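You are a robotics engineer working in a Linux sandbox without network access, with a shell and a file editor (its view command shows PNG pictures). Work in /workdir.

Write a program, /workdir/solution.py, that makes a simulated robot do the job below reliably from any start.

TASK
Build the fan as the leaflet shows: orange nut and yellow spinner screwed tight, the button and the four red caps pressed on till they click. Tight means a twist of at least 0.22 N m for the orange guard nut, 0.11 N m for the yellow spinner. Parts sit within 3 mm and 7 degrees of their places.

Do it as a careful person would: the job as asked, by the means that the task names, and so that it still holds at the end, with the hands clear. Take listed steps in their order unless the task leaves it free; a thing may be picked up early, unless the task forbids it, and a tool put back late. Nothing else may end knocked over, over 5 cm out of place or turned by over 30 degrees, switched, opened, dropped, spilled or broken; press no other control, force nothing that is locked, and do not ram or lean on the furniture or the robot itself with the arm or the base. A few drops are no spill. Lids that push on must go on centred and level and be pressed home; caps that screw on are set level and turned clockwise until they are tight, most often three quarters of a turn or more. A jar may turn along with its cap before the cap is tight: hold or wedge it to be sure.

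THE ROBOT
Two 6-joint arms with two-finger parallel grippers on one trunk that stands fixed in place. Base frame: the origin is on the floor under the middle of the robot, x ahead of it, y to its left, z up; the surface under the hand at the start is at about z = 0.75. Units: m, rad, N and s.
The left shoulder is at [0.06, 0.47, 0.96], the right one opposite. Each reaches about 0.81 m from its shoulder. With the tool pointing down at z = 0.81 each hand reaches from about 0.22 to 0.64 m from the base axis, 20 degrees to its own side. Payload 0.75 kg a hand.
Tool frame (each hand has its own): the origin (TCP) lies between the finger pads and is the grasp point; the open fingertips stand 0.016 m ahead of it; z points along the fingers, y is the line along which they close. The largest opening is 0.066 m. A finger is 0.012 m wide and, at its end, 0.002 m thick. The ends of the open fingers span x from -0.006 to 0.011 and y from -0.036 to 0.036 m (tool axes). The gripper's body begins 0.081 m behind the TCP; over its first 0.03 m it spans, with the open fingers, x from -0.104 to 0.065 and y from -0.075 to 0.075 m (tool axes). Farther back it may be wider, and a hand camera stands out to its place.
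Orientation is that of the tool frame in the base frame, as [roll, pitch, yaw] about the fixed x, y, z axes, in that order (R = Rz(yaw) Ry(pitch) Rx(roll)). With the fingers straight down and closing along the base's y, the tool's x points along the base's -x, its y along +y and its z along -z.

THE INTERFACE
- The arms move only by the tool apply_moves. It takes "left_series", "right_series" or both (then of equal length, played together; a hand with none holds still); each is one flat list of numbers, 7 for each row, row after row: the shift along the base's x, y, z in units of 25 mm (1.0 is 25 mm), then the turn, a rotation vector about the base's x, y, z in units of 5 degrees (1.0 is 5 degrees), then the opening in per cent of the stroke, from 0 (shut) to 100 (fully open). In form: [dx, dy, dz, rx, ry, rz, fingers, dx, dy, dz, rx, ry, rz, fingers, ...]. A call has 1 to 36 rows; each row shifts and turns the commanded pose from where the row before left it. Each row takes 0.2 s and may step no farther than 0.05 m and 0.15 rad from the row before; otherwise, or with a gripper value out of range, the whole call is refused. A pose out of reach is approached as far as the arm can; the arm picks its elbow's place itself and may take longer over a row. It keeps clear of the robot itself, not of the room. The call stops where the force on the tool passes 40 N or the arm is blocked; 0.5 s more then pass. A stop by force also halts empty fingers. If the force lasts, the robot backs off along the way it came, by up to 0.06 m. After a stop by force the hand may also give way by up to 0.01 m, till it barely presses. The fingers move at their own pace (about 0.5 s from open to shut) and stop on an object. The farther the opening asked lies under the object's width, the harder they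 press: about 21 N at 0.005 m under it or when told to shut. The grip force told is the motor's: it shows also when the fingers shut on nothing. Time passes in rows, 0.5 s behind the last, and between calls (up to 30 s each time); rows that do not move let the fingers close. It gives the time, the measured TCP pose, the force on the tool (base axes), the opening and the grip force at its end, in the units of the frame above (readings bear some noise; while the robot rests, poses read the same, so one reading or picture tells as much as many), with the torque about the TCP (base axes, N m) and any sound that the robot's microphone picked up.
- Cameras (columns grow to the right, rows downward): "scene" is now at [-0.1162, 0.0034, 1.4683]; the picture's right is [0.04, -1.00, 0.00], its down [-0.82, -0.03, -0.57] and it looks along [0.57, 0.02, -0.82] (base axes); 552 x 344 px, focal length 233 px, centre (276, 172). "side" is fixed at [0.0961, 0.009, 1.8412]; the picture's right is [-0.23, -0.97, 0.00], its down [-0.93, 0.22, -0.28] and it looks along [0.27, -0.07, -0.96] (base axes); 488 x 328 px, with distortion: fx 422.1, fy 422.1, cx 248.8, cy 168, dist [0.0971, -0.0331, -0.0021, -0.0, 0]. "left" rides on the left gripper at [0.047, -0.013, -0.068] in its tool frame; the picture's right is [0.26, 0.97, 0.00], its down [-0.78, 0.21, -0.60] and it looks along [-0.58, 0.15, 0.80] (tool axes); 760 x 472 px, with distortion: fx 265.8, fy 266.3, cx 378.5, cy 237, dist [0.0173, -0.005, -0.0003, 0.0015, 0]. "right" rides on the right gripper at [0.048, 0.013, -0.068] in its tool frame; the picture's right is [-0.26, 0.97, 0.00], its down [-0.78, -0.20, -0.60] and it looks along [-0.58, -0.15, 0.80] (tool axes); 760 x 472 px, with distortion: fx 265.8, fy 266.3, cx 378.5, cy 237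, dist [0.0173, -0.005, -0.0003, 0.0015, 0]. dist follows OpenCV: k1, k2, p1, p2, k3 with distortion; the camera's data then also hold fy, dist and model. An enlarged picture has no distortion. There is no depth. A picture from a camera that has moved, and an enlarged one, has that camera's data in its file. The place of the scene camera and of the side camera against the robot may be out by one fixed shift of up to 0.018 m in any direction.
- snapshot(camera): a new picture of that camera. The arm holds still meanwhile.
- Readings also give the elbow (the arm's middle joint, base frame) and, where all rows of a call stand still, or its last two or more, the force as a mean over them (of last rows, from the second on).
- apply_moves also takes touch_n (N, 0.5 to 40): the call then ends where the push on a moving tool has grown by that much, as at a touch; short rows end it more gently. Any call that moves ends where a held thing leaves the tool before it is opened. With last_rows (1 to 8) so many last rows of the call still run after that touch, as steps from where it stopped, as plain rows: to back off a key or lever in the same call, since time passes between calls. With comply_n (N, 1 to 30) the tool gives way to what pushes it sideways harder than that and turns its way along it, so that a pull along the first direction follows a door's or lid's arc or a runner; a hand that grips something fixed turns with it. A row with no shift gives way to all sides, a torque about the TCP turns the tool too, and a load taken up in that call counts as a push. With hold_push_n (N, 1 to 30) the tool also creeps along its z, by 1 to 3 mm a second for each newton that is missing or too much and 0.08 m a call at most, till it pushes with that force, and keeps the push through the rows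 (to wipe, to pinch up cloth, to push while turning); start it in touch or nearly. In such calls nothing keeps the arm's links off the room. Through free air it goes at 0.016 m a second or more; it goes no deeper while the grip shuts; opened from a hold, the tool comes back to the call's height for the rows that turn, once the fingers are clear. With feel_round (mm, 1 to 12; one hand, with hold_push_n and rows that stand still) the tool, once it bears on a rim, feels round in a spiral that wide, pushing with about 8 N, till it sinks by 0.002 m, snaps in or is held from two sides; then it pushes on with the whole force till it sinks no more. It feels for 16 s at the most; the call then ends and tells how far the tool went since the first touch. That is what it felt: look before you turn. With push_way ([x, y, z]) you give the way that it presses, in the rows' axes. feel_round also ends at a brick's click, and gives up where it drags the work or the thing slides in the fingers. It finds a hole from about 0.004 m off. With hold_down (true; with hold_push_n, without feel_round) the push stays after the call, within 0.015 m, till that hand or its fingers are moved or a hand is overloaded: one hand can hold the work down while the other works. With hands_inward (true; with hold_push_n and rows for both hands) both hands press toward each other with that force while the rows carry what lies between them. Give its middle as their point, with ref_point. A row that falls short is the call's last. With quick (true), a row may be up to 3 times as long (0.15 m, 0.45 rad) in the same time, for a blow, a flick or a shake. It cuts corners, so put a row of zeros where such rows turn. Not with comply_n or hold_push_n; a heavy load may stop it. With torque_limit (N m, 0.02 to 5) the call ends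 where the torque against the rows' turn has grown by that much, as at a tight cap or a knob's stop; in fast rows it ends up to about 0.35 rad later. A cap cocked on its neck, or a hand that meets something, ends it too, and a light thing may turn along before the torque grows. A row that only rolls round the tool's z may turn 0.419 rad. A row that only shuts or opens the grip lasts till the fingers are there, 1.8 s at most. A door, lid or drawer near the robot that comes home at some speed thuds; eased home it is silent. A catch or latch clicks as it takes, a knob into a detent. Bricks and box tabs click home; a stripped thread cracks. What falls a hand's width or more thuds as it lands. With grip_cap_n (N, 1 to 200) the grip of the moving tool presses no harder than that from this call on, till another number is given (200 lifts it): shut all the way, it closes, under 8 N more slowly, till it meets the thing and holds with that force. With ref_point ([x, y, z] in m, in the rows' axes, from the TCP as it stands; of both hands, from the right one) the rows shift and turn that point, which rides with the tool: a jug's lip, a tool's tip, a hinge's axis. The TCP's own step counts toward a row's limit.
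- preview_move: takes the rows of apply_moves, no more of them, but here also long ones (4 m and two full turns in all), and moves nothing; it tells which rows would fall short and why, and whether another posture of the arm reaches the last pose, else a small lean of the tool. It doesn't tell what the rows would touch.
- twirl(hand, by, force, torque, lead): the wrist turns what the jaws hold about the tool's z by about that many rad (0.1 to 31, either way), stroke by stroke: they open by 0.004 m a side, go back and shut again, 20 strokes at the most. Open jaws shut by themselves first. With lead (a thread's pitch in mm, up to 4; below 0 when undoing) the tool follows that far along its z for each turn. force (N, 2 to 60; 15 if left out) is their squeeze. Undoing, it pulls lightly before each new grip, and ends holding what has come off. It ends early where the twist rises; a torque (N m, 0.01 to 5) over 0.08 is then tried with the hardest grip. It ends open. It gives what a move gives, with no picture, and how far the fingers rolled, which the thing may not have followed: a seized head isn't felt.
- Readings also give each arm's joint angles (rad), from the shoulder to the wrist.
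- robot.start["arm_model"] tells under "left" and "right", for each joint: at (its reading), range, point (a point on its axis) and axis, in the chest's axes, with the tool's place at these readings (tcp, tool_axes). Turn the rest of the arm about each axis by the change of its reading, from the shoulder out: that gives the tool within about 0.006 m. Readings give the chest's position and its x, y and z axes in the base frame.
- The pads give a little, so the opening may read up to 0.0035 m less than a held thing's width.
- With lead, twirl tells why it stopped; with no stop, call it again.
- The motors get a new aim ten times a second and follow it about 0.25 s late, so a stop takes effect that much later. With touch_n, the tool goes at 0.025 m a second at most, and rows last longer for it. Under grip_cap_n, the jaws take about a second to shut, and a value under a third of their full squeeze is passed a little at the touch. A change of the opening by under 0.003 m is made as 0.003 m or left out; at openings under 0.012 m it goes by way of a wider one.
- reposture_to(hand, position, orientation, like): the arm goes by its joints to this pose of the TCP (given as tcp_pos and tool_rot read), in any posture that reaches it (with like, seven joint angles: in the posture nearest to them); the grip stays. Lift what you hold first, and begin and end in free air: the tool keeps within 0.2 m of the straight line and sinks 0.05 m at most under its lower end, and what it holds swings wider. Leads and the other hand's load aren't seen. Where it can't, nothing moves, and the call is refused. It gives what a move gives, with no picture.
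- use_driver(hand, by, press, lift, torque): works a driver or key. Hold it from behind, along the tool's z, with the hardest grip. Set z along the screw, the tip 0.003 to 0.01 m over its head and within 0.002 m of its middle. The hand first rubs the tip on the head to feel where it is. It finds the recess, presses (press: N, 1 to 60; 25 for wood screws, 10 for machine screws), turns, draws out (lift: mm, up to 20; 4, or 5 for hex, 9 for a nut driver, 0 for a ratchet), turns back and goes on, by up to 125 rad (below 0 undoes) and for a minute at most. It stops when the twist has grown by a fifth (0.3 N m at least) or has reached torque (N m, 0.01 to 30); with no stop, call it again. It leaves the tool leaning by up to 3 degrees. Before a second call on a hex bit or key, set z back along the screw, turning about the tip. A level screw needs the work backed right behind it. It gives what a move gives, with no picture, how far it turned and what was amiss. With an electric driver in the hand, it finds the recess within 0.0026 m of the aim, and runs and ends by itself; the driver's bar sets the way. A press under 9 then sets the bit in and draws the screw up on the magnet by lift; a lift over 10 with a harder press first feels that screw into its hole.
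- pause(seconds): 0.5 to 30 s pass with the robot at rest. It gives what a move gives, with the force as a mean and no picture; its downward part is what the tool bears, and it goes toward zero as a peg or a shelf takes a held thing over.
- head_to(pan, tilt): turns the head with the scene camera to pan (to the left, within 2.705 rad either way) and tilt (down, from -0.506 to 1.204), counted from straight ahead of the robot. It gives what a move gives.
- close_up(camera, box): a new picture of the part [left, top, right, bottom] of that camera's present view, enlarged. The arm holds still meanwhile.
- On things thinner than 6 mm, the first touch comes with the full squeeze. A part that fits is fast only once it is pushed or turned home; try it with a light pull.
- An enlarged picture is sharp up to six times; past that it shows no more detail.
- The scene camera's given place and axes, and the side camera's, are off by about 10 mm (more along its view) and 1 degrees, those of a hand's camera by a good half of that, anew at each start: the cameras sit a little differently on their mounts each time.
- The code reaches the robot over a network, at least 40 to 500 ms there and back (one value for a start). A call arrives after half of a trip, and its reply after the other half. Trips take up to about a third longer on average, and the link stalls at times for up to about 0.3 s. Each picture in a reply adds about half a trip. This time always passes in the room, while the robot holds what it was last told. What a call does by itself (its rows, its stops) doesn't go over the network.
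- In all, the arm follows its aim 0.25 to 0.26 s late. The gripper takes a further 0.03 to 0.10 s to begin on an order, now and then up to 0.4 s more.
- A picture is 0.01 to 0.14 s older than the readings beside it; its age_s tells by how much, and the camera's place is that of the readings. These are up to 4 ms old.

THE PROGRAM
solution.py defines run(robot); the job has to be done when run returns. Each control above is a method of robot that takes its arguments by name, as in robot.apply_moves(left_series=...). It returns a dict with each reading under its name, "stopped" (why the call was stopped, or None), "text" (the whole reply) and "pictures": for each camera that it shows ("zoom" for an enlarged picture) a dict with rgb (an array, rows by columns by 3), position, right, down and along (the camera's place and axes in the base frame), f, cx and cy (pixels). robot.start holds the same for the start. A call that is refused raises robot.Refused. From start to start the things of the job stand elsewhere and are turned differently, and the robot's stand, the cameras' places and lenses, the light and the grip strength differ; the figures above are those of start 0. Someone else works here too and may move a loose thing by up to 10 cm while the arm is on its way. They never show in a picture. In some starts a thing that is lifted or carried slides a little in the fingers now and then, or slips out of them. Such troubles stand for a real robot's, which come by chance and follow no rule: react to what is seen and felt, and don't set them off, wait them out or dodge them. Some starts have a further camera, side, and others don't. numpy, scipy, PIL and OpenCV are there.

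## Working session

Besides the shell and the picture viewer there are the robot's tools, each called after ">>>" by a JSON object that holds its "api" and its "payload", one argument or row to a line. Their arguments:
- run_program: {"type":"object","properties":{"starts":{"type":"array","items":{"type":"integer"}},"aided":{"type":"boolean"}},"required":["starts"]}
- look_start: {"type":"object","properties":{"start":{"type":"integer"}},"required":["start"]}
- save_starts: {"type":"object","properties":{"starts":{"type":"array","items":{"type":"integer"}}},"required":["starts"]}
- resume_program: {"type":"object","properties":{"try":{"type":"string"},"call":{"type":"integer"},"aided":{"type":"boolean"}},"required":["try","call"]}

Start 0 reads:
time_s: 0.0
left_tcp_pos: [0.3522, 0.0059, 0.9919]
left_tool_rot: [3.121, -0.012, 3.135]
left_ft_force: [1.2, -2.2, 0.7]
left_torque: [0.05, 0.01, 0.02]
left_opening: 0.0661
left_finger_force: 0.0
left_joint angles: [1.009, 0.84, 0.0, 0.476, 0.0, 1.85, 1.002]
left_elbow: [0.1999, 0.2469, 1.1161]
right_tcp_pos: [0.3392, -0.2444, 1.0722]
right_tool_rot: [-3.129, -0.014, -3.138]
right_ft_force: [0.2, 0.3, -0.4]
right_torque: [-0.04, -0.01, 0.0]
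right_opening: 0.0661
right_finger_force: 0.1
right_joint angles: [0.681, 0.012, 0.0, 1.517, 0.0, 1.634, 0.675]
right_elbow: [0.1089, -0.4299, 1.2589]
chest position: [0.0, 0.0002, 0.96]
chest axes: [[1.0, 0.0, 0.0], [0.0, 1.0, 0.0], [0.0, 0.0, 1.0]]
head pan, tilt: [0.037, 0.962]
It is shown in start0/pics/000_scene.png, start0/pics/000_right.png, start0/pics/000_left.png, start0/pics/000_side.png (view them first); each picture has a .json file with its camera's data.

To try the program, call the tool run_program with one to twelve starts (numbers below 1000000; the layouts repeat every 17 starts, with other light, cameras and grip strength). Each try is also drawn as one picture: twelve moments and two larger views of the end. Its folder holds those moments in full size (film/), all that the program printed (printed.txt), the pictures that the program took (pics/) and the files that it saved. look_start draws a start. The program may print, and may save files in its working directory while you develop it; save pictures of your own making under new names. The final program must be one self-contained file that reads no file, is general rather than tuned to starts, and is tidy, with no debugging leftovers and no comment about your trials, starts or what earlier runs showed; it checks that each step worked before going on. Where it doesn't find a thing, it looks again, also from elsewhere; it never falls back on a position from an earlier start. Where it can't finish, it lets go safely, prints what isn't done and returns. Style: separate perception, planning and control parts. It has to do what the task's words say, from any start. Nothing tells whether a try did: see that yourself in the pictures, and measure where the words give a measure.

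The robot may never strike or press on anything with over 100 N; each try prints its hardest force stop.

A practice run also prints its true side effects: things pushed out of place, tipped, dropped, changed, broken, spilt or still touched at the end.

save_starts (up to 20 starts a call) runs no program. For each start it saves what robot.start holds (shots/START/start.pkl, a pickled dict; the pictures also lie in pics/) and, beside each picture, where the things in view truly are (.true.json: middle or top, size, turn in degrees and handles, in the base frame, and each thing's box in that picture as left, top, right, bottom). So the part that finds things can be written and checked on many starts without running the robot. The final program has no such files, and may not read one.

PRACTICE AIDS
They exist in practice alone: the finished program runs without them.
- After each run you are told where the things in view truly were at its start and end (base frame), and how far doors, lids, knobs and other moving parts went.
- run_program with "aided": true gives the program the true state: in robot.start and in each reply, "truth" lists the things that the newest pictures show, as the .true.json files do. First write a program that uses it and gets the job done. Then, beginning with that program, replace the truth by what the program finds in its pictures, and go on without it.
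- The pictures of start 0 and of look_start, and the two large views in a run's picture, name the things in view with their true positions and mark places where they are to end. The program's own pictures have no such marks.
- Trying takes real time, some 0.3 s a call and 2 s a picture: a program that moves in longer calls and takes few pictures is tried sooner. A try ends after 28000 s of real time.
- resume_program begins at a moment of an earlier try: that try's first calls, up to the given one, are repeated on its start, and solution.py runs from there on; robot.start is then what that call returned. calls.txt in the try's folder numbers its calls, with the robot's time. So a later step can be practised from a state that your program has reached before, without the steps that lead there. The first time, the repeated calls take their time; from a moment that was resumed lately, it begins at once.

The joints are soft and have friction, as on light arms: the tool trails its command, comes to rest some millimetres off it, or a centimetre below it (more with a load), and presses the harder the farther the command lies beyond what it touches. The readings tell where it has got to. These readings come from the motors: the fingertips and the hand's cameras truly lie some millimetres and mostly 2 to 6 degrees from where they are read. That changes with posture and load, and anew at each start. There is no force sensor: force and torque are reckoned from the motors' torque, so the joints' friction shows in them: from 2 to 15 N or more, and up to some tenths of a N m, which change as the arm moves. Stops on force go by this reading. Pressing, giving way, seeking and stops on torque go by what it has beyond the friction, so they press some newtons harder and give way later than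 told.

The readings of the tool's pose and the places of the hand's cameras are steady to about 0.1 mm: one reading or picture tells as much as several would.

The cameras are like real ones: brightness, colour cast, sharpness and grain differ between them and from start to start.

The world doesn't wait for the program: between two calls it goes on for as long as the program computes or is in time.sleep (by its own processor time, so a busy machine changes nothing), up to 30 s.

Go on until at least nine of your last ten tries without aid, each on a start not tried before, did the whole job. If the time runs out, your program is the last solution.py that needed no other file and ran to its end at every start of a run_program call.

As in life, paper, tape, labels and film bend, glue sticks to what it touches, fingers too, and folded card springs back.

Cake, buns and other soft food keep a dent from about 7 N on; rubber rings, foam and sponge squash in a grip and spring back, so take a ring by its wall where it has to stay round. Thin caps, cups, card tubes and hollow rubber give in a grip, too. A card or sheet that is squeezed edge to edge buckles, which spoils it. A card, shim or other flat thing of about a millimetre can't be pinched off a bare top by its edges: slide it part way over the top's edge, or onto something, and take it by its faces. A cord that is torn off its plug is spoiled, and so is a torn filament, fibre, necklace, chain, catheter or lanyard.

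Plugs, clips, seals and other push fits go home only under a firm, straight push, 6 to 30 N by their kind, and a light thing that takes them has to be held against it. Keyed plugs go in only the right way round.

```bash
cd /workdir; ls -laR . | head -50; cat start0/pics/*.json; nproc; free -g; python3 -c "import cv2, scipy, numpy; print(cv2.__version__, scipy.__version__, numpy.__version__)"; python3 --version; pip list 2>/dev/null
```

```text
.:
total 16
drwxr-xr-x  4 agent agent 4096 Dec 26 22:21 .
drwxr-xr-x 22 root  root  4096 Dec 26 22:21 ..
drwxr-xr-x  2 agent agent 4096 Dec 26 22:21 pics
drwxr-xr-x  3 agent agent 4096 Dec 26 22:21 start0

./pics:
total 8
drwxr-xr-x 2 agent agent 4096 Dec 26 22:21 .
drwxr-xr-x 4 agent agent 4096 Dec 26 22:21 ..

./start0:
total 12
drwxr-xr-x 3 agent agent 4096 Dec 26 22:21 .
drwxr-xr-x 4 agent agent 4096 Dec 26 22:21 ..
drwxr-xr-x 2 agent agent 4096 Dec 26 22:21 pics

./start0/pics:
total 1552
drwxr-xr-x 2 agent agent   4096 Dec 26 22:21 .
drwxr-xr-x 3 agent agent   4096 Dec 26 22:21 ..
-rw-r--r-- 1 agent agent    276 Jan  1  1970 000_left.json
-rw-r--r-- 1 agent agent 528137 Jan  1  1970 000_left.png
-rw-r--r-- 1 agent agent    279 Jan  1  1970 000_right.json
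-rw-r--r-- 1 agent agent 493277 Jan  1  1970 000_right.png
-rw-r--r-- 1 agent agent    197 Jan  1  1970 000_scene.json
-rw-r--r-- 1 agent agent 319484 Jan  1  1970 000_scene.png
-rw-r--r-- 1 agent agent    272 Jan  1  1970 000_side.json
-rw-r--r-- 1 agent agent 217757 Jan  1  1970 000_side.png
{"position": [0.3052, -0.0078, 1.0597], "right": [-0.2493, 0.9682, 0.0233], "down": [0.7842, 0.1877, 0.5914], "along": [0.5682, 0.1656, -0.806], "f": 265.8, "cx": 378.5, "cy": 237.0, "fy": 266.3, "dist": [0.0173, -0.005, -0.0003, 0.0015, 0], "model": "radial", "age_s": 0.017}{"position": [0.2929, -0.2307, 1.1409], "right": [0.2518, 0.9676, -0.0159], "down": [0.7852, -0.1947, 0.5878], "along": [0.5657, -0.1605, -0.8088], "f": 265.8, "cx": 378.5, "cy": 237.0, "fy": 266.3, "dist": [0.0173, -0.005, -0.0003, 0.0015, 0], "model": "radial", "age_s": 0.034}{"position": [-0.1162, 0.0034, 1.4683], "right": [0.0372, -0.9993, 0.0], "down": [-0.82, -0.0305, -0.5715], "along": [0.5711, 0.0212, -0.8206], "f": 233.3, "cx": 276.0, "cy": 172.0, "age_s": 0.027}{"position": [0.0961, 0.009, 1.8412], "right": [-0.2321, -0.9727, 0.0], "down": [-0.9338, 0.2228, -0.2801], "along": [0.2725, -0.065, -0.96], "f": 422.1, "cx": 248.8, "cy": 168.0, "fy": 422.1, "dist": [0.0971, -0.0331, -0.0021, -0.0, 0], "model": "radial", "age_s": 0.104}2
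               total        used        free      shared  buff/cache   available
Mem:               3           0           3           0           0           3
Swap:              0           0           0
4.12.0 1.16.1 2.3.5
Python 3.13.15
```

View /workdir/start0/pics/000_scene.png

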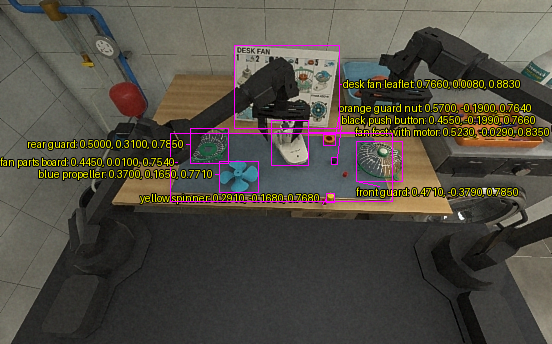

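View /workdir/start0/pics/000_right.png

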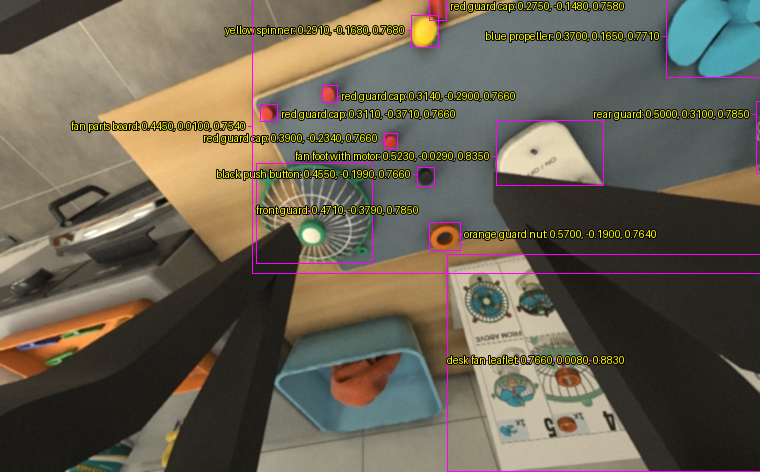

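View /workdir/start0/pics/000_left.png

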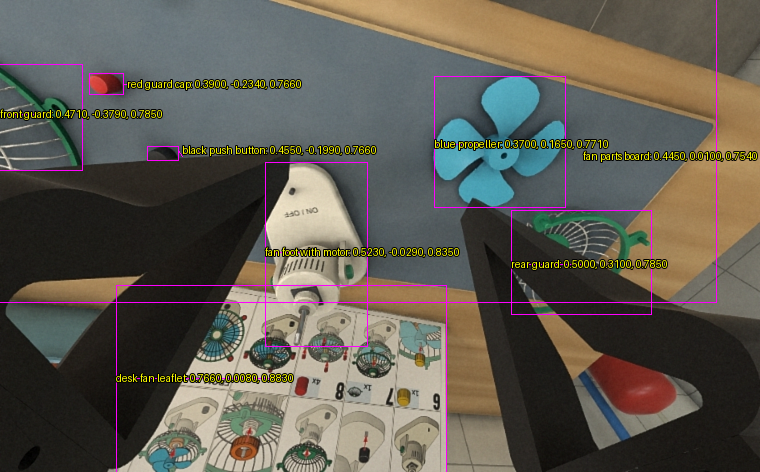

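View /workdir/start0/pics/000_side.png

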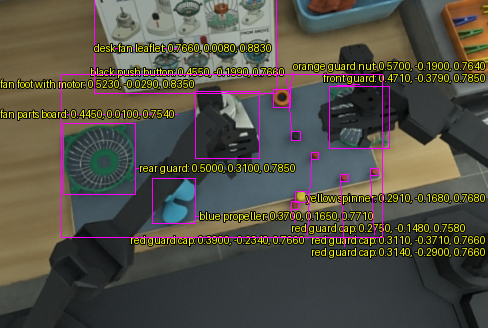

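>>> {"api": "save_starts", "payload": {
  "starts": [0,1,2,3,4,5,6,7,8,9,10,11,12,13,14,15,16]
}}

```text
shots/0: start.pkl, pics/000_scene.true.json, pics/000_right.true.json, pics/000_left.true.json, pics/000_side.true.json
shots/1: start.pkl, pics/000_scene.true.json, pics/000_right.true.json, pics/000_left.true.json, pics/000_side.true.json
shots/2: start.pkl, pics/000_scene.true.json, pics/000_right.true.json, pics/000_left.true.json, pics/000_side.true.json
shots/3: start.pkl, pics/000_scene.true.json, pics/000_right.true.json, pics/000_left.true.json, pics/000_side.true.json
shots/4: start.pkl, pics/000_scene.true.json, pics/000_right.true.json, pics/000_left.true.json, pics/000_side.true.json
shots/5: start.pkl, pics/000_scene.true.json, pics/000_right.true.json, pics/000_left.true.json, pics/000_side.true.json
shots/6: start.pkl, pics/000_scene.true.json, pics/000_right.true.json, pics/000_left.true.json, pics/000_side.true.json
shots/7: start.pkl, pics/000_scene.true.json, pics/000_right.true.json, pics/000_left.true.json, pics/000_side.true.json
shots/8: start.pkl, pics/000_scene.true.json, pics/000_right.true.json, pics/000_left.true.json, pics/000_side.true.json
shots/9: start.pkl, pics/000_scene.true.json, pics/000_right.true.json, pics/000_left.true.json, pics/000_side.true.json
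shots/10: start.pkl, pics/000_scene.true.json, pics/000_right.true.json, pics/000_left.true.json, pics/000_side.true.json
shots/11: start.pkl, pics/000_scene.true.json, pics/000_right.true.json, pics/000_left.true.json, pics/000_side.true.json
shots/12: start.pkl, pics/000_scene.true.json, pics/000_right.true.json, pics/000_left.true.json, pics/000_side.true.json
shots/13: start.pkl, pics/000_scene.true.json, pics/000_right.true.json, pics/000_left.true.json, pics/000_side.true.json
shots/14: start.pkl, pics/000_scene.true.json, pics/000_right.true.json, pics/000_left.true.json, pics/000_side.true.json
shots/15: start.pkl, pics/000_scene.true.json, pics/000_right.true.json, pics/000_left.true.json, pics/000_side.true.json
shots/16: start.pkl, pics/000_scene.true.json, pics/000_right.true.json, pics/000_left.true.json, pics/000_side.true.json
```

```bash
cd /workdir; ls shots shots/0 shots/0/pics; cat shots/0/pics/000_scene.true.json; python3 -c "
import pickle
d=pickle.load(open('shots/0/start.pkl','rb'))
for k,v in d.items():
    if k=='pictures':
        for c,p in v.items(): print(c,{a:(b if a!='rgb' else b.shape) for a,b in p.items()})
    else: print(k,repr(v))
"; df -h .
```

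```text
shots:
0
1
10
11
12
13
14
15
16
2
3
4
5
6
7
8
9

shots/0:
pics
start.pkl

shots/0/pics:
000_left.json
000_left.png
000_left.true.json
000_right.json
000_right.png
000_right.true.json
000_scene.json
000_scene.png
000_scene.true.json
000_side.json
000_side.png
000_side.true.json
{"time_s": 0.0, "things": [{"name": "fan foot with motor", "centre": [0.523, -0.029, 0.835], "size": [0.127, 0.191, 0.156], "yaw": -69.0, "tilt": 0, "foot_top_z": [0.757, 0.913], "box": [271, 120, 308, 165]}, {"name": "rear guard", "centre": [0.5, 0.31, 0.785], "size": [0.176, 0.176, 0.055], "yaw": -90.0, "tilt": 0, "foot_top_z": [0.757, 0.812], "box": [190, 128, 228, 163]}, {"name": "blue propeller", "centre": [0.37, 0.165, 0.771], "size": [0.142, 0.142, 0.028], "yaw": -90.0, "tilt": 0, "foot_top_z": [0.757, 0.785], "box": [219, 161, 258, 192]}, {"name": "front guard", "centre": [0.471, -0.379, 0.785], "size": [0.176, 0.176, 0.056], "yaw": -17.0, "tilt": 0, "foot_top_z": [0.757, 0.813], "box": [356, 141, 402, 181]}, {"name": "black push button", "centre": [0.455, -0.199, 0.766], "size": [0.022, 0.022, 0.017], "yaw": 150.0, "tilt": 0, "foot_top_z": [0.757, 0.774], "box": [331, 157, 337, 164]}, {"name": "orange guard nut", "centre": [0.57, -0.19, 0.764], "size": [0.048, 0.048, 0.014], "yaw": 85.0, "tilt": 0, "foot_top_z": [0.757, 0.771], "box": [323, 134, 335, 145]}, {"name": "yellow spinner", "centre": [0.291, -0.168, 0.768], "size": [0.027, 0.027, 0.021], "yaw": 87.0, "tilt": 0, "foot_top_z": [0.757, 0.778], "box": [326, 193, 334, 202]}, {"name": "red guard cap", "centre": [0.275, -0.148, 0.758], "size": [0.016, 0.016, 0.018], "yaw": 86.0, "tilt": 90, "foot_top_z": [0.747, 0.769]}, {"name": "red guard cap", "centre": [0.311, -0.371, 0.766], "size": [0.016, 0.016, 0.018], "yaw": 111.0, "tilt":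 0, "foot_top_z": [0.757, 0.775]}, {"name": "red guard cap", "centre": [0.39, -0.234, 0.766], "size": [0.016, 0.016, 0.018], "yaw": 35.0, "tilt": 0, "foot_top_z": [0.757, 0.775]}, {"name": "red guard cap", "centre": [0.314, -0.29, 0.766], "size": [0.016, 0.016, 0.018], "yaw": 68.0, "tilt": 0, "foot_top_z": [0.757, 0.775]}, {"name": "fan parts board", "centre": [0.445, 0.01, 0.754], "size": [0.8, 0.31, 0.008], "yaw": -90.0, "tilt": 0, "foot_top_z": [0.75, 0.757], "box": [170, 133, 392, 201]}, {"name": "desk fan leaflet", "centre": [0.766, 0.008, 0.883], "size": [0.42, 0.193, 0.265], "yaw": -95.0, "tilt": 0, "foot_top_z": [0.75, 1.015], "box": [234, 45, 339, 128]}]}stopped None
text 'time_s: 0.0\nleft_tcp_pos: [0.3522, 0.0059, 0.9919]\nleft_tool_rot: [3.121, -0.012, 3.135]\nleft_ft_force: [1.2, -2.2, 0.7]\nleft_torque: [0.05, 0.01, 0.02]\nleft_opening: 0.0661\nleft_finger_force: 0.0\nleft_joint angles: [1.009, 0.84, 0.0, 0.476, 0.0, 1.85, 1.002]\nleft_elbow: [0.1999, 0.2469, 1.1161]\nright_tcp_pos: [0.3392, -0.2444, 1.0722]\nright_tool_rot: [-3.129, -0.014, -3.138]\nright_ft_force: [0.2, 0.3, -0.4]\nright_torque: [-0.04, -0.01, 0.0]\nright_opening: 0.0661\nright_finger_force: 0.1\nright_joint angles: [0.681, 0.012, 0.0, 1.517, 0.0, 1.634, 0.675]\nright_elbow: [0.1089, -0.4299, 1.2589]\nchest position: [0.0, 0.0002, 0.96]\nchest axes: [[1.0, 0.0, 0.0], [0.0, 1.0, 0.0], [0.0, 0.0, 1.0]]\nhead pan, tilt: [0.037, 0.962]'
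time_s 0.0
left_tcp_pos [0.3522, 0.0059, 0.9919]
left_tool_rot [3.121, -0.012, 3.135]
left_ft_force [1.2, -2.2, 0.7]
left_torque [0.05, 0.01, 0.02]
left_opening 0.0661
left_finger_force 0.0
left_joint angles [1.009, 0.84, 0.0, 0.476, 0.0, 1.85, 1.002]
left_elbow [0.1999, 0.2469, 1.1161]
right_tcp_pos [0.3392, -0.2444, 1.0722]
right_tool_rot [-3.129, -0.014, -3.138]
right_ft_force [0.2, 0.3, -0.4]
right_torque [-0.04, -0.01, 0.0]
right_opening 0.0661
right_finger_force 0.1
right_joint angles [0.681, 0.012, 0.0, 1.517, 0.0, 1.634, 0.675]
right_elbow [0.1089, -0.4299, 1.2589]
chest position [0.0, 0.0002, 0.96]
chest axes [[1.0, 0.0, 0.0], [0.0, 1.0, 0.0], [0.0, 0.0, 1.0]]
head pan, tilt [0.037, 0.962]
scene {'position': array([-0.1162,  0.0034,  1.4683]), 'right': array([ 0.0372, -0.9993,  0.    ]), 'down': array([-0.82  , -0.0305, -0.5715]), 'along': array([ 0.5711,  0.0212, -0.8206]), 'f': 233.3, 'cx': 276.0, 'cy': 172.0, 'age_s': 0.027, 'rgb': (344, 552, 3)}
right {'position': array([ 0.2929, -0.2307,  1.1409]), 'right': array([ 0.2518,  0.9676, -0.0159]), 'down': array([ 0.7852, -0.1947,  0.5878]), 'along': array([ 0.5657, -0.1605, -0.8088]), 'f': 265.8, 'cx': 378.5, 'cy': 237.0, 'fy': 266.3, 'dist': array([ 0.0173, -0.005 , -0.0003,  0.0015,  0.    ]), 'model': 'radial', 'age_s': 0.034, 'rgb': (472, 760, 3)}
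left {'position': array([ 0.3052, -0.0078,  1.0597]), 'right': array([-0.2493,  0.9682,  0.0233]), 'down': array([0.7842, 0.1877, 0.5914]), 'along': array([ 0.5682,  0.1656, -0.806 ]), 'f': 265.8, 'cx': 378.5, 'cy': 237.0, 'fy': 266.3, 'dist': array([ 0.0173, -0.005 , -0.0003,  0.0015,  0.    ]), 'model': 'radial', 'age_s': 0.017, 'rgb': (472, 760, 3)}
side {'position': array([0.0961, 0.009 , 1.8412]), 'right': array([-0.2321, -0.9727,  0.    ]), 'down': array([-0.9338,  0.2228, -0.2801]), 'along': array([ 0.2725, -0.065 , -0.96  ]), 'f': 422.1, 'cx': 248.8, 'cy': 168.0, 'fy': 422.1, 'dist': array([ 0.0971, -0.0331, -0.0021, -0.    ,  0.    ]), 'model': 'radial', 'age_s': 0.104, 'rgb': (328, 488, 3)}
arm_model {'left': {'at': [1.0088, 0.83985, 0.0, 0.47595, 0.00017, 1.85075, 1.0013], 'range': [[-3.05433, 3.05433], [-1.81514, 1.22173], [0.0, 0.0], [0.03491, 3.10669], [-3.05433, 3.05433], [-1.8326, 2.19911], [-3.05433, 3.05433]], 'point': [[0.06, 0.47, -0.0481], [0.06, 0.47, 0.0], [0.06, 0.47, 0.0], [0.2002, 0.2474, 0.1559], [0.3034, 0.0836, 0.2064], [0.3549, 0.0017, 0.2316], [0.3535, 0.0039, 0.1269]], 'axis': [[0.0, 0.0, -1.0], [0.8462, 0.5329, 0.0], [0.0, 0.0, 0.0], [0.8462, 0.5329, 0.0], [-0.5157, 0.8188, -0.2522], [0.8462, 0.5329, -0.0002], [0.0135, -0.021, 0.9997]], 'slides': [False, False, False, False, False, False, False], 'tcp': [0.3523, 0.0059, 0.0319], 'tool_axes': [[-0.9999, 0.0067, 0.0128], [0.0069, 0.9998, 0.0209], [-0.0127, 0.021, -0.9997]]}, 'right': {'at': [0.68015, 0.01257, 0.0, 1.51599, 0.0, 1.6331, 0.67544], 'range': [[-3.05433, 3.05433], [-1.81514, 1.22173], [0.0, 0.0], [0.03491, 3.10669], [-3.05433, 3.05433], [-1.8326, 2.19911], [-3.05433, 3.05433]], 'point': [[0.06, -0.47, -0.048], [0.06, -0.47, 0.0], [0.06, -0.47, 0.0], [0.1092, -0.4302, 0.2992], [0.2646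, -0.3045, 0.3077], [0.3422, -0.2417, 0.3119], [0.3406, -0.243, 0.2072]], 'axis': [[0.0, 0.0, 1.0], [-0.629, 0.7774, 0.0], [0.0, 0.0, 0.0], [-0.629, 0.7774, 0.0], [0.7767, 0.6284, 0.0423], [-0.629, 0.7774, 0.0], [-0.0155, -0.0126, -0.9998]], 'slides': [False, False, False, False, False, False, False], 'tcp': [0.3392, -0.2442, 0.1122], 'tool_axes': [[-0.9999, -0.004, 0.0147], [-0.0042, 0.9999, -0.0125], [-0.0147, -0.0126, -0.9998]]}}
Filesystem      Size  Used Avail Use% Mounted on
/dev/vda        252G  1.4G   80G   2% /
```

```bash
cd /workdir; python3 -c "
import json,pickle,glob
for s in range(17):
    th={}
    L=[]
    for f in sorted(glob.glob(f'shots/{s}/pics/*.true.json')):
        for t in json.load(open(f))['things']:
            k=(t['name'],tuple(t['centre']))
            th[k]=t
    d=pickle.load(open(f'shots/{s}/start.pkl','rb'))
    print('---',s,list(d['pictures']),d['left_tcp_pos'],d['right_tcp_pos'], d['chest position'], d['head pan, tilt'], d['pictures']['left']['f'],d['pictures']['scene']['f'])
    for k in sorted(th):
        t=th[k]; print('   ',t['name'],t['centre'],t['size'],t['yaw'],t['tilt'],{a:b for a,b in t.items() if a not in ('name','centre','size','yaw','tilt','box','foot_top_z')})
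"
```

```text
--- 0 ['scene', 'right', 'left', 'side'] [0.3522, 0.0059, 0.9919] [0.3392, -0.2444, 1.0722] [0.0, 0.0002, 0.96] [0.037, 0.962] 265.8 233.3
    black push button [0.455, -0.199, 0.766] [0.022, 0.022, 0.017] 150.0 0 {}
    blue propeller [0.37, 0.165, 0.771] [0.142, 0.142, 0.028] -90.0 0 {}
    desk fan leaflet [0.766, 0.008, 0.883] [0.42, 0.193, 0.265] -95.0 0 {}
    fan foot with motor [0.523, -0.029, 0.835] [0.127, 0.191, 0.156] -69.0 0 {}
    fan parts board [0.445, 0.01, 0.754] [0.8, 0.31, 0.008] -90.0 0 {}
    front guard [0.471, -0.379, 0.785] [0.176, 0.176, 0.056] -17.0 0 {}
    orange guard nut [0.57, -0.19, 0.764] [0.048, 0.048, 0.014] 85.0 0 {}
    rear guard [0.5, 0.31, 0.785] [0.176, 0.176, 0.055] -90.0 0 {}
    red guard cap [0.275, -0.148, 0.758] [0.016, 0.016, 0.018] 86.0 90 {}
    red guard cap [0.311, -0.371, 0.766] [0.016, 0.016, 0.018] 111.0 0 {}
    red guard cap [0.314, -0.29, 0.766] [0.016, 0.016, 0.018] 68.0 0 {}
    red guard cap [0.39, -0.234, 0.766] [0.016, 0.016, 0.018] 35.0 0 {}
    yellow spinner [0.291, -0.168, 0.768] [0.027, 0.027, 0.021] 87.0 0 {}
--- 1 ['scene', 'right', 'left', 'side'] [0.3246, 0.1402, 0.995] [0.276, -0.0866, 1.0752] [0.0001, -0.0, 0.9599] [0.26, 0.745] 265.8 208.3
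    black push button [0.343, 0.2, 0.766] [0.022, 0.022, 0.017] 129.0 0 {}
    blue propeller [0.42, 0.315, 0.771] [0.142, 0.142, 0.028] -90.0 0 {}
    fan foot with motor [0.57, 0.133, 0.835] [0.127, 0.191, 0.156] 93.0 0 {}
    fan parts board [0.495, 0.16, 0.754] [0.8, 0.31, 0.008] -90.0 0 {}
    front guard [0.55, -0.14, 0.785] [0.176, 0.176, 0.056] -90.0 0 {}
    orange guard nut [0.585, 0.018, 0.764] [0.048, 0.048, 0.014] 38.0 0 {}
    rear guard [0.55, 0.46, 0.785] [0.176, 0.176, 0.055] -90.0 0 {}
    red guard cap [0.319, -0.048, 0.758] [0.016, 0.016, 0.018] 94.0 90 {}
    red guard cap [0.378, -0.098, 0.766] [0.016, 0.016, 0.018] -32.0 0 {}
    red guard cap [0.418, -0.171, 0.766] [0.016, 0.016, 0.018] -108.0 0 {}
    red guard cap [0.474, -0.284, 0.759] [0.016, 0.016, 0.018] 68.0 0 {}
    yellow spinner [0.343, -0.16, 0.768] [0.027, 0.027, 0.021] -38.0 0 {}
--- 2 ['scene', 'right', 'left', 'side'] [0.2671, 0.113, 1.0821] [0.3236, -0.141, 0.9943] [-0.0001, -0.0003, 0.9599] [0.185, 0.899] 265.8 268.9
    black push button [0.328, -0.122, 0.762] [0.022, 0.022, 0.017] -11.0 24 {}
    blue propeller [0.42, 0.315, 0.771] [0.142, 0.142, 0.028] -90.0 0 {}
    fan foot with motor [0.506, 0.161, 0.835] [0.127, 0.191, 0.156] -90.0 0 {}
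    fan parts board [0.495, 0.16, 0.754] [0.8, 0.31, 0.008] -90.0 0 {}
    front guard [0.573, -0.183, 0.785] [0.176, 0.176, 0.056] 72.0 0 {}
    orange guard nut [0.554, -0.015, 0.764] [0.048, 0.048, 0.014] 88.0 0 {}
    rear guard [0.55, 0.46, 0.785] [0.176, 0.176, 0.055] -90.0 0 {}
    red guard cap [0.354, -0.255, 0.759] [0.016, 0.016, 0.018] -13.0 0 {}
    red guard cap [0.368, 0.051, 0.766] [0.016, 0.016, 0.018] 97.0 0 {}
    red guard cap [0.422, -0.144, 0.766] [0.016, 0.016, 0.018] 178.0 0 {}
    red guard cap [0.428, -0.237, 0.766] [0.016, 0.016, 0.018] -65.0 0 {}
    yellow spinner [0.451, -0.019, 0.768] [0.027, 0.027, 0.021] 38.0 0 {}
--- 3 ['scene', 'right', 'left', 'side'] [0.3235, 0.1425, 0.9939] [0.2668, -0.1114, 1.0658] [0.0001, -0.0001, 0.9601] [-0.147, 0.703] 265.8 208.4
    black push button [0.355, 0.096, 0.766] [0.022, 0.022, 0.017] -53.0 0 {}
    blue propeller [0.418, 0.218, 0.771] [0.142, 0.142, 0.028] -90.0 0 {}
    fan foot with motor [0.504, 0.065, 0.835] [0.127, 0.191, 0.156] -90.0 0 {}
    fan parts board [0.494, 0.063, 0.754] [0.8, 0.31, 0.008] -90.0 0 {}
    front guard [0.572, -0.278, 0.785] [0.176, 0.176, 0.056] 94.0 0 {}
    orange guard nut [0.626, -0.086, 0.764] [0.048, 0.048, 0.014] -125.0 0 {}
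    rear guard [0.548, 0.363, 0.785] [0.176, 0.176, 0.055] -90.0 0 {}
    red guard cap [0.329, -0.35, 0.759] [0.016, 0.016, 0.018] -158.0 0 {}
    red guard cap [0.355, -0.191, 0.766] [0.016, 0.016, 0.018] -153.0 0 {}
    red guard cap [0.398, -0.313, 0.766] [0.016, 0.016, 0.018] 8.0 0 {}
    red guard cap [0.441, -0.319, 0.766] [0.016, 0.016, 0.018] 178.0 0 {}
    yellow spinner [0.375, -0.058, 0.768] [0.027, 0.027, 0.021] -64.0 0 {}
--- 4 ['scene', 'right', 'left', 'side'] [0.2713, 0.1019, 1.0781] [0.3785, -0.174, 0.9943] [-0.0001, -0.0, 0.96] [0.199, 0.792] 265.8 264.5
    black push button [0.282, -0.082, 0.763] [0.022, 0.022, 0.017] 0.0 29 {}
    blue propeller [0.37, 0.265, 0.771] [0.142, 0.142, 0.028] -90.0 0 {}Traceback (most recent call last):
  File "<string>", line 13, in <module>
    t=th[k]; print('   ',t['name'],t['centre'],t['size'],t['yaw'],t['tilt'],{a:b for a,b in t.items() if a not in ('name','centre','size','yaw','tilt','box','foot_top_z')})
                                               ~^^^^^^^^
KeyError: 'size'
```

```bash
cd /workdir; mkdir -p tmp; python3 -c "
import pickle,cv2,numpy as np
ims=[]
for s in range(16):
    d=pickle.load(open(f'shots/{s}/start.pkl','rb'))
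    im=d['pictures']['scene']['rgb'][20:240,120:440]
    im=cv2.resize(im,None,fx=1.5,fy=1.5,interpolation=cv2.INTER_CUBIC)
    cv2.putText(im,str(s),(5,20),0,0.7,(255,255,0),2)
    ims.append(im)
M=np.vstack([np.hstack(ims[i*4:i*4+4]) for i in range(4)])
cv2.imwrite('tmp/m.png',M[:,:,::-1])
"
```

```text
(no output)
```

View /workdir/tmp/m.png

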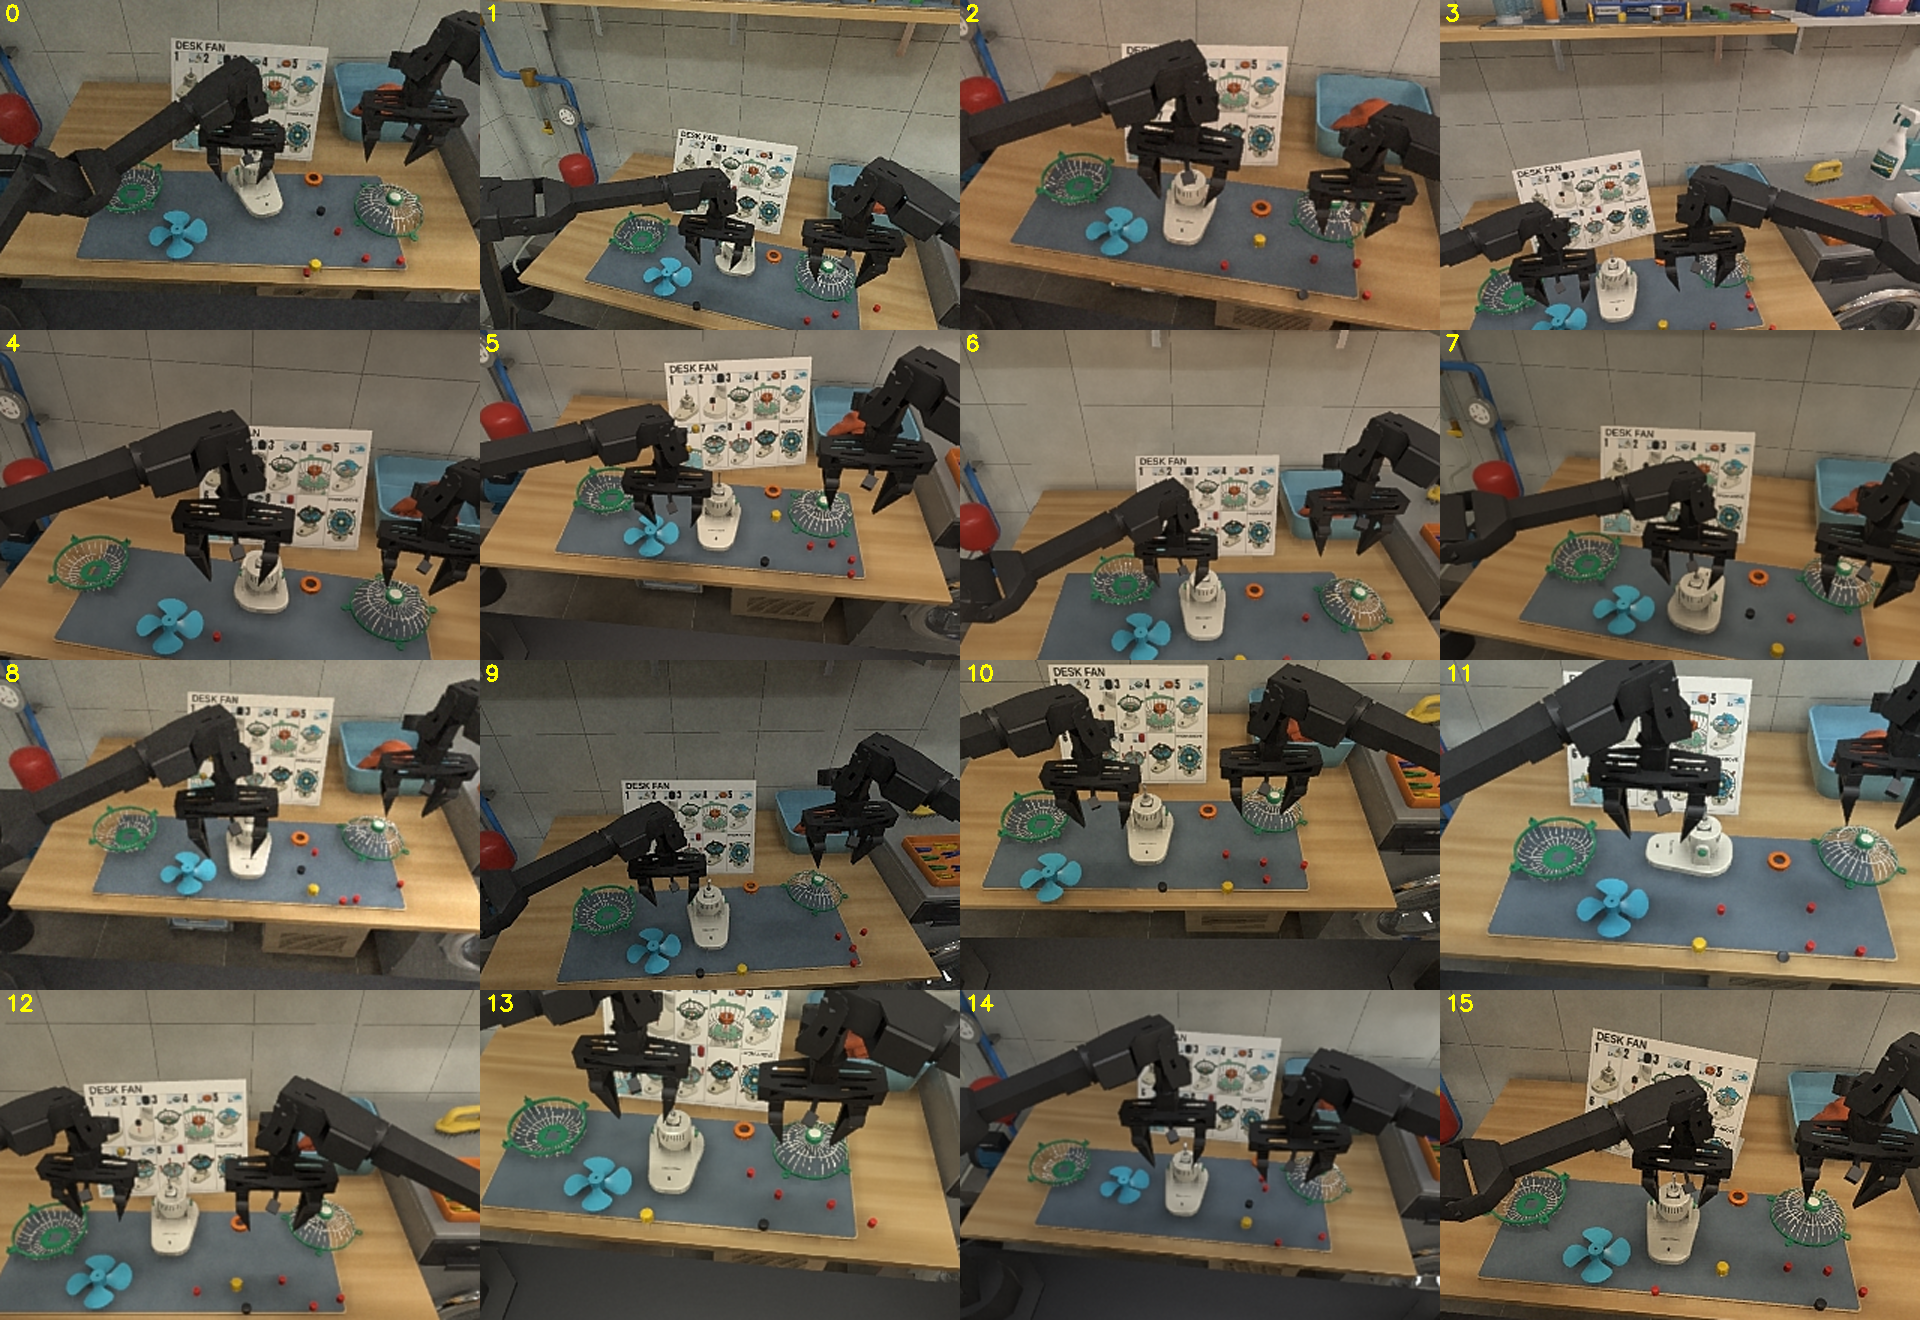

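```bash
cd /workdir; python3 -c "
import json,pickle,glob
for s in range(17):
    th={}
    L=[]
    for f in sorted(glob.glob(f'shots/{s}/pics/*.true.json')):
        for t in json.load(open(f))['things']:
            if 'size' not in t: print('   ??',t); continue
            k=(t['name'],tuple(t['centre']))
            th[k]=t
    d=pickle.load(open(f'shots/{s}/start.pkl','rb'))
    if s<4: continue
    print('---',s,list(d['pictures']),d['left_tcp_pos'],d['right_tcp_pos'], d['head pan, tilt'], d['pictures']['left']['f'],d['pictures']['scene']['f'],d['pictures']['scene']['position'])
    print('  ', '; '.join(f\"{th[k]['name'].split()[-1] if 'guard'!=th[k]['name'].split()[-1] else th[k]['name'].split()[0]} {th[k]['centre']} {th[k]['yaw']:.0f} {th[k]['tilt']}\" for k in sorted(th)))
"
```

```text
   ?? {'name': 'clothes peg jaw', 'centre': [0.5, -0.579, 0.86], 'moves': 'turns', 'axis': [0.01, 0.0, -1.0], 'pivot': [0.505, -0.583, 0.859], 'now': -0.0, 'shut_open': [0.0, 18.0]}
   ?? {'name': 'clothes peg jaw', 'centre': [0.5, -0.579, 0.86], 'moves': 'turns', 'axis': [0.01, 0.0, -1.0], 'pivot': [0.505, -0.583, 0.859], 'now': -0.0, 'shut_open': [0.0, 18.0]}
   ?? {'name': 'clothes peg jaw', 'centre': [0.5, -0.579, 0.86], 'moves': 'turns', 'axis': [0.01, 0.0, -1.0], 'pivot': [0.505, -0.583, 0.859], 'now': -0.0, 'shut_open': [0.0, 18.0], 'box': [511, 204, 533, 208]}
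   ?? {'name': 'clothes peg jaw', 'centre': [0.5, -0.579, 0.86], 'moves': 'turns', 'axis': [0.01, 0.0, -1.0], 'pivot': [0.505, -0.583, 0.859], 'now': -0.0, 'shut_open': [0.0, 18.0]}
--- 4 ['scene', 'right', 'left', 'side'] [0.2713, 0.1019, 1.0781] [0.3785, -0.174, 0.9943] [0.199, 0.792] 265.8 264.5 [-0.1049  0.0206  1.4848]
   button [0.282, -0.082, 0.763] 0 29; propeller [0.37, 0.265, 0.771] -90 0; motor [0.537, 0.087, 0.835] 96 1; board [0.445, 0.11, 0.754] -90 0; front [0.51, -0.21, 0.785] 144 0; nut [0.543, -0.03, 0.764] -18 0; rear [0.496, 0.5, 0.785] -175 0; cap [0.306, -0.304, 0.758] -12 90; cap [0.324, -0.145, 0.766] -147 0; cap [0.35, -0.323, 0.759] -161 0; cap [0.359, 0.158, 0.766] -150 0; spinner [0.306, 0.034, 0.768] 176 0
--- 5 ['scene', 'right', 'left', 'side'] [0.3324, 0.1215, 0.9941] [0.3019, -0.1839, 1.0947] [0.093, 0.955] 265.8 234.4 [-0.1158  0.0084  1.4691]
   button [0.412, -0.086, 0.766] 163 0; propeller [0.47, 0.215, 0.771] -90 0; motor [0.53, 0.045, 0.835] -88 0; board [0.545, 0.06, 0.754] -90 0; front [0.6, -0.24, 0.785] -90 0; nut [0.67, -0.108, 0.764] 105 0; rear [0.6, 0.36, 0.785] -90 0; cap [0.396, -0.299, 0.766] 127 0; cap [0.439, -0.306, 0.766] 59 0; cap [0.474, -0.204, 0.766] 80 0; cap [0.486, -0.261, 0.766] -147 0; spinner [0.572, -0.115, 0.768] -73 0
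--- 6 ['scene', 'right', 'left', 'side'] [0.3518, 0.0261, 0.9914] [0.3289, -0.2585, 1.103] [-0.024, 0.77] 265.8 229.7 [-0.1013 -0.0027  1.4873]
   button [0.296, -0.074, 0.766] 90 0; propeller [0.37, 0.115, 0.771] -90 0; leaflet [0.766, -0.059, 0.883] -89 0; motor [0.456, -0.039, 0.835] -90 0; board [0.445, -0.04, 0.754] -90 0; front [0.473, -0.449, 0.785] -76 4; nut [0.515, -0.185, 0.764] -90 0; rear [0.544, 0.177, 0.785] 1 0; cap [0.302, -0.23, 0.766] -113 0; cap [0.306, -0.434, 0.766] 41 0; cap [0.315, -0.476, 0.759] -70 0; cap [0.424, -0.306, 0.766] -49 0; spinner [0.3, -0.12, 0.768] 161 0
--- 7 ['scene', 'right', 'left', 'side'] [0.3396, 0.0973, 0.994] [0.3164, -0.1582, 1.0427] [0.215, 0.777] 265.8 255.4 [-0.1041  0.0224  1.4866]
   button [0.466, -0.029, 0.766] -123 0; propeller [0.42, 0.265, 0.771] -90 0; motor [0.486, 0.095, 0.835] 82 0; board [0.495, 0.11, 0.754] -90 0; front [0.621, -0.241, 0.784] -127 4; nut [0.586, -0.041, 0.764] -114 0; rear [0.55, 0.41, 0.785] -90 0; cap [0.346, -0.211, 0.766] -108 0; cap [0.376, -0.31, 0.758] -5 90; cap [0.437, -0.265, 0.766] 79 0; cap [0.47, -0.122, 0.766] -161 0; spinner [0.378, -0.093, 0.768] 105 0
--- 8 ['scene', 'right', 'left', 'side'] [0.2868, 0.0381, 1.0553] [0.4145, -0.2846, 1.0508] [0.073, 0.918] 265.8 235.4 [-0.1127  0.0069  1.4724]
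   button [0.497, -0.133, 0.766] 62 0; propeller [0.47, 0.165, 0.771] -90 0; motor [0.556, 0.011, 0.835] -90 0; board [0.545, 0.01, 0.754] -90 0; front [0.636, -0.346, 0.785] 18 4; nut [0.615, -0.135, 0.764] -90 0; rear [0.599, 0.362, 0.785] 86 0; cap [0.401, -0.23, 0.766] -170 0; cap [0.409, -0.264, 0.766] -123 0; cap [0.464, -0.384, 0.766] 78 0; cap [0.563, -0.173, 0.766] 160 0; spinner [0.431, -0.159, 0.768] 33 0
--- 9 ['scene', 'right', 'left', 'side'] [0.3496, 0.0472, 0.9924] [0.3218, -0.2677, 1.1152] [-0.091, 0.805] 265.8 210.3 [-0.104  -0.0095  1.4836]
   button [0.292, -0.006, 0.766] -169 0; propeller [0.37, 0.115, 0.771] -90 0; leaflet [0.764, 0.004, 0.883] -92 0; motor [0.456, -0.039, 0.835] -90 0; board [0.445, -0.04, 0.754] -90 0; front [0.564, -0.386, 0.785] 29 4; nut [0.586, -0.182, 0.764] 124 0; rear [0.5, 0.26, 0.785] -90 0; cap [0.295, -0.411, 0.766] 100 0; cap [0.339, -0.426, 0.766] -139 0; cap [0.38, -0.399, 0.766] 116 0; cap [0.395, -0.482, 0.759] -45 0; spinner [0.294, -0.114, 0.768] -50 0
--- 10 ['scene', 'right', 'left', 'side'] [0.3194, 0.1509, 1.0197] [0.3299, -0.1253, 1.0412] [0.0, 0.963] 265.8 236.3 [-1.1630e-01 -1.0000e-04  1.4681e+00]
   button [0.343, 0.067, 0.766] -127 0; propeller [0.373, 0.34, 0.771] 178 0; motor [0.506, 0.111, 0.835] -90 0; board [0.495, 0.11, 0.754] -90 0; front [0.609, -0.223, 0.785] -73 4; nut [0.595, -0.046, 0.764] -45 0; rear [0.55, 0.41, 0.785] -90 0; cap [0.366, -0.184, 0.766] 38 0; cap [0.41, -0.282, 0.766] 75 0; cap [0.418, -0.182, 0.766] -7 0; cap [0.443, -0.089, 0.766] -66 0; spinner [0.342, -0.088, 0.768] -134 0
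--- 11 ['scene', 'right', 'left', 'side'] [0.2843, 0.055, 1.0755] [0.3446, -0.2366, 1.0642] [0.068, 0.922] 265.8 279.3 [-0.1129  0.0064  1.4721]
   button [0.281, -0.171, 0.763] 16 30; propeller [0.37, 0.165, 0.771] -90 0; motor [0.527, 0.018, 0.835] 179 0; board [0.445, 0.01, 0.754] -90 0; front [0.554, -0.361, 0.784] 114 4; nut [0.517, -0.181, 0.764] -88 0; rear [0.5, 0.31, 0.785] -90 0; cap [0.301, -0.316, 0.766] -54 0; cap [0.305, -0.223, 0.766] -11 0; cap [0.377, -0.054, 0.766] 64 0; cap [0.395, -0.236, 0.766] -117 0; spinner [0.292, -0.013, 0.768] -148 0
--- 12 ['scene', 'right', 'left', 'side'] [0.3438, 0.2373, 1.0249] [0.283, -0.057, 1.0749] [-0.021, 0.826] 265.8 248.9 [-0.1053 -0.0021  1.4814]
   button [0.298, -0.019, 0.766] 140 0; propeller [0.37, 0.315, 0.771] -90 0; motor [0.537, 0.164, 0.835] -90 0; board [0.445, 0.16, 0.754] -90 0; front [0.548, -0.225, 0.784] 32 4; nut [0.544, -0.009, 0.764] -71 0; rear [0.5, 0.46, 0.785] -90 0; cap [0.302, -0.165, 0.766] -111 0; cap [0.322, -0.228, 0.766] 70 0; cap [0.34, 0.091, 0.766] -11 0; cap [0.369, -0.103, 0.766] 162 0; spinner [0.358, 0.002, 0.768] 33 0
--- 13 ['scene', 'right', 'left', 'side'] [0.3141, 0.1633, 1.0436] [0.2769, -0.0806, 1.0583] [0.12, 1.016] 265.8 267.3 [-0.1215  0.0103  1.4635]
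   button [0.301, -0.046, 0.766] 148 0; propeller [0.37, 0.315, 0.771] -90 0; motor [0.455, 0.161, 0.835] -90 0; board [0.445, 0.16, 0.754] -90 0; front [0.52, -0.147, 0.785] 100 0; nut [0.558, 0.009, 0.764] 4 0; rear [0.5, 0.46, 0.785] -90 0; cap [0.333, -0.271, 0.759] -74 0; cap [0.365, -0.186, 0.766] -137 0; cap [0.379, -0.075, 0.766] -42 0; cap [0.431, -0.013, 0.766] 4 0; spinner [0.298, 0.194, 0.768] 65 0
--- 14 ['scene', 'right', 'left', 'side'] [0.2737, 0.0937, 1.0682] [0.2679, -0.1084, 1.0579] [0.113, 0.979] 265.8 211.9 [-0.1181  0.0102  1.4668]
   button [0.417, -0.074, 0.766] 16 0; propeller [0.453, 0.288, 0.771] -164 0; motor [0.456, 0.111, 0.835] -90 0; board [0.445, 0.11, 0.754] -90 0; front [0.534, -0.271, 0.784] -152 4; nut [0.582, -0.105, 0.764] -153 0; rear [0.498, 0.49, 0.785] -170 0; cap [0.299, -0.149, 0.766] 30 0; cap [0.329, -0.263, 0.766] -45 0; cap [0.477, -0.12, 0.766] -101 0; cap [0.512, -0.111, 0.766] 90 0; spinner [0.353, -0.067, 0.768] 25 0
--- 15 ['scene', 'right', 'left', 'side'] [0.3501, 0.0432, 0.9919] [0.3014, -0.1849, 1.0781] [0.122, 0.895] 265.8 264.6 [-0.1112  0.0117  1.4747]
   button [0.295, -0.254, 0.766] 145 0; propeller [0.37, 0.215, 0.771] -90 0; leaflet [0.773, 0.111, 0.883] -104 0; motor [0.456, 0.061, 0.835] -90 0; board [0.445, 0.06, 0.754] -90 0; front [0.53, -0.258, 0.785] 14 0; nut [0.569, -0.093, 0.764] -20 0; rear [0.5, 0.405, 0.785] 176 0; cap [0.292, 0.078, 0.766] 100 0; cap [0.336, -0.349, 0.759] -91 0; cap [0.376, -0.281, 0.766] -18 0; cap [0.377, -0.197, 0.766] 92 0; spinner [0.359, -0.057, 0.768] 53 0
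--- 16 ['scene', 'right', 'left', 'side'] [0.3503, 0.0411, 0.9923] [0.2896, -0.2038, 1.1181] [-0.11, 0.744] 265.8 213.0 [-0.1001 -0.0118  1.4901]
   button [0.328, -0.014, 0.766] 74 0; propeller [0.37, 0.165, 0.771] -90 0; leaflet [0.753, -0.025, 0.883] -90 0; motor [0.456, 0.011, 0.835] -90 0; board [0.445, 0.01, 0.754] -90 0; front [0.539, -0.327, 0.785] -7 0; nut [0.607, -0.137, 0.763] 80 15; rear [0.5, 0.31, 0.785] -90 0; cap [0.306, -0.22, 0.766] -36 0; cap [0.313, 0.028, 0.766] 91 0; cap [0.376, -0.272, 0.766] -94 0; cap [0.387, -0.426, 0.759] 113 0; spinner [0.35, -0.153, 0.768] 159 0
```

>>> {"api": "look_start", "payload": {
  "start": 11
}}

```text
time_s: 0.0
left_tcp_pos: [0.2843, 0.055, 1.0755]
left_tool_rot: [3.122, -0.01, 3.138]
left_ft_force: [0.2, -0.6, 0.0]
left_torque: [0.02, 0.02, 0.0]
left_opening: 0.0661
left_finger_force: 0.0
left_joint angles: [1.075, 0.452, 0.0, 0.88, 0.0, 1.833, 1.07]
left_elbow: [0.148, 0.308, 1.204]
right_tcp_pos: [0.3446, -0.2366, 1.0642]
right_tool_rot: [-3.13, -0.016, -3.138]
right_ft_force: [0.1, -0.1, 0.2]
right_torque: [0.0, -0.02, -0.04]
right_opening: 0.0661
right_finger_force: 0.1
right_joint angles: [0.688, 0.044, 0.0, 1.506, 0.0, 1.614, 0.682]
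right_elbow: [0.1158, -0.4239, 1.2571]
chest position: [-0.0, -0.0001, 0.9601]
chest axes: [[1.0, 0.0, 0.0], [0.0, 1.0, 0.0], [0.0, 0.0, 1.0]]
head pan, tilt: [0.068, 0.922]
pictures: runs/002_start11/pics/000_scene.png, runs/002_start11/pics/000_right.png, runs/002_start11/pics/000_left.png, runs/002_start11/pics/000_side.png
```

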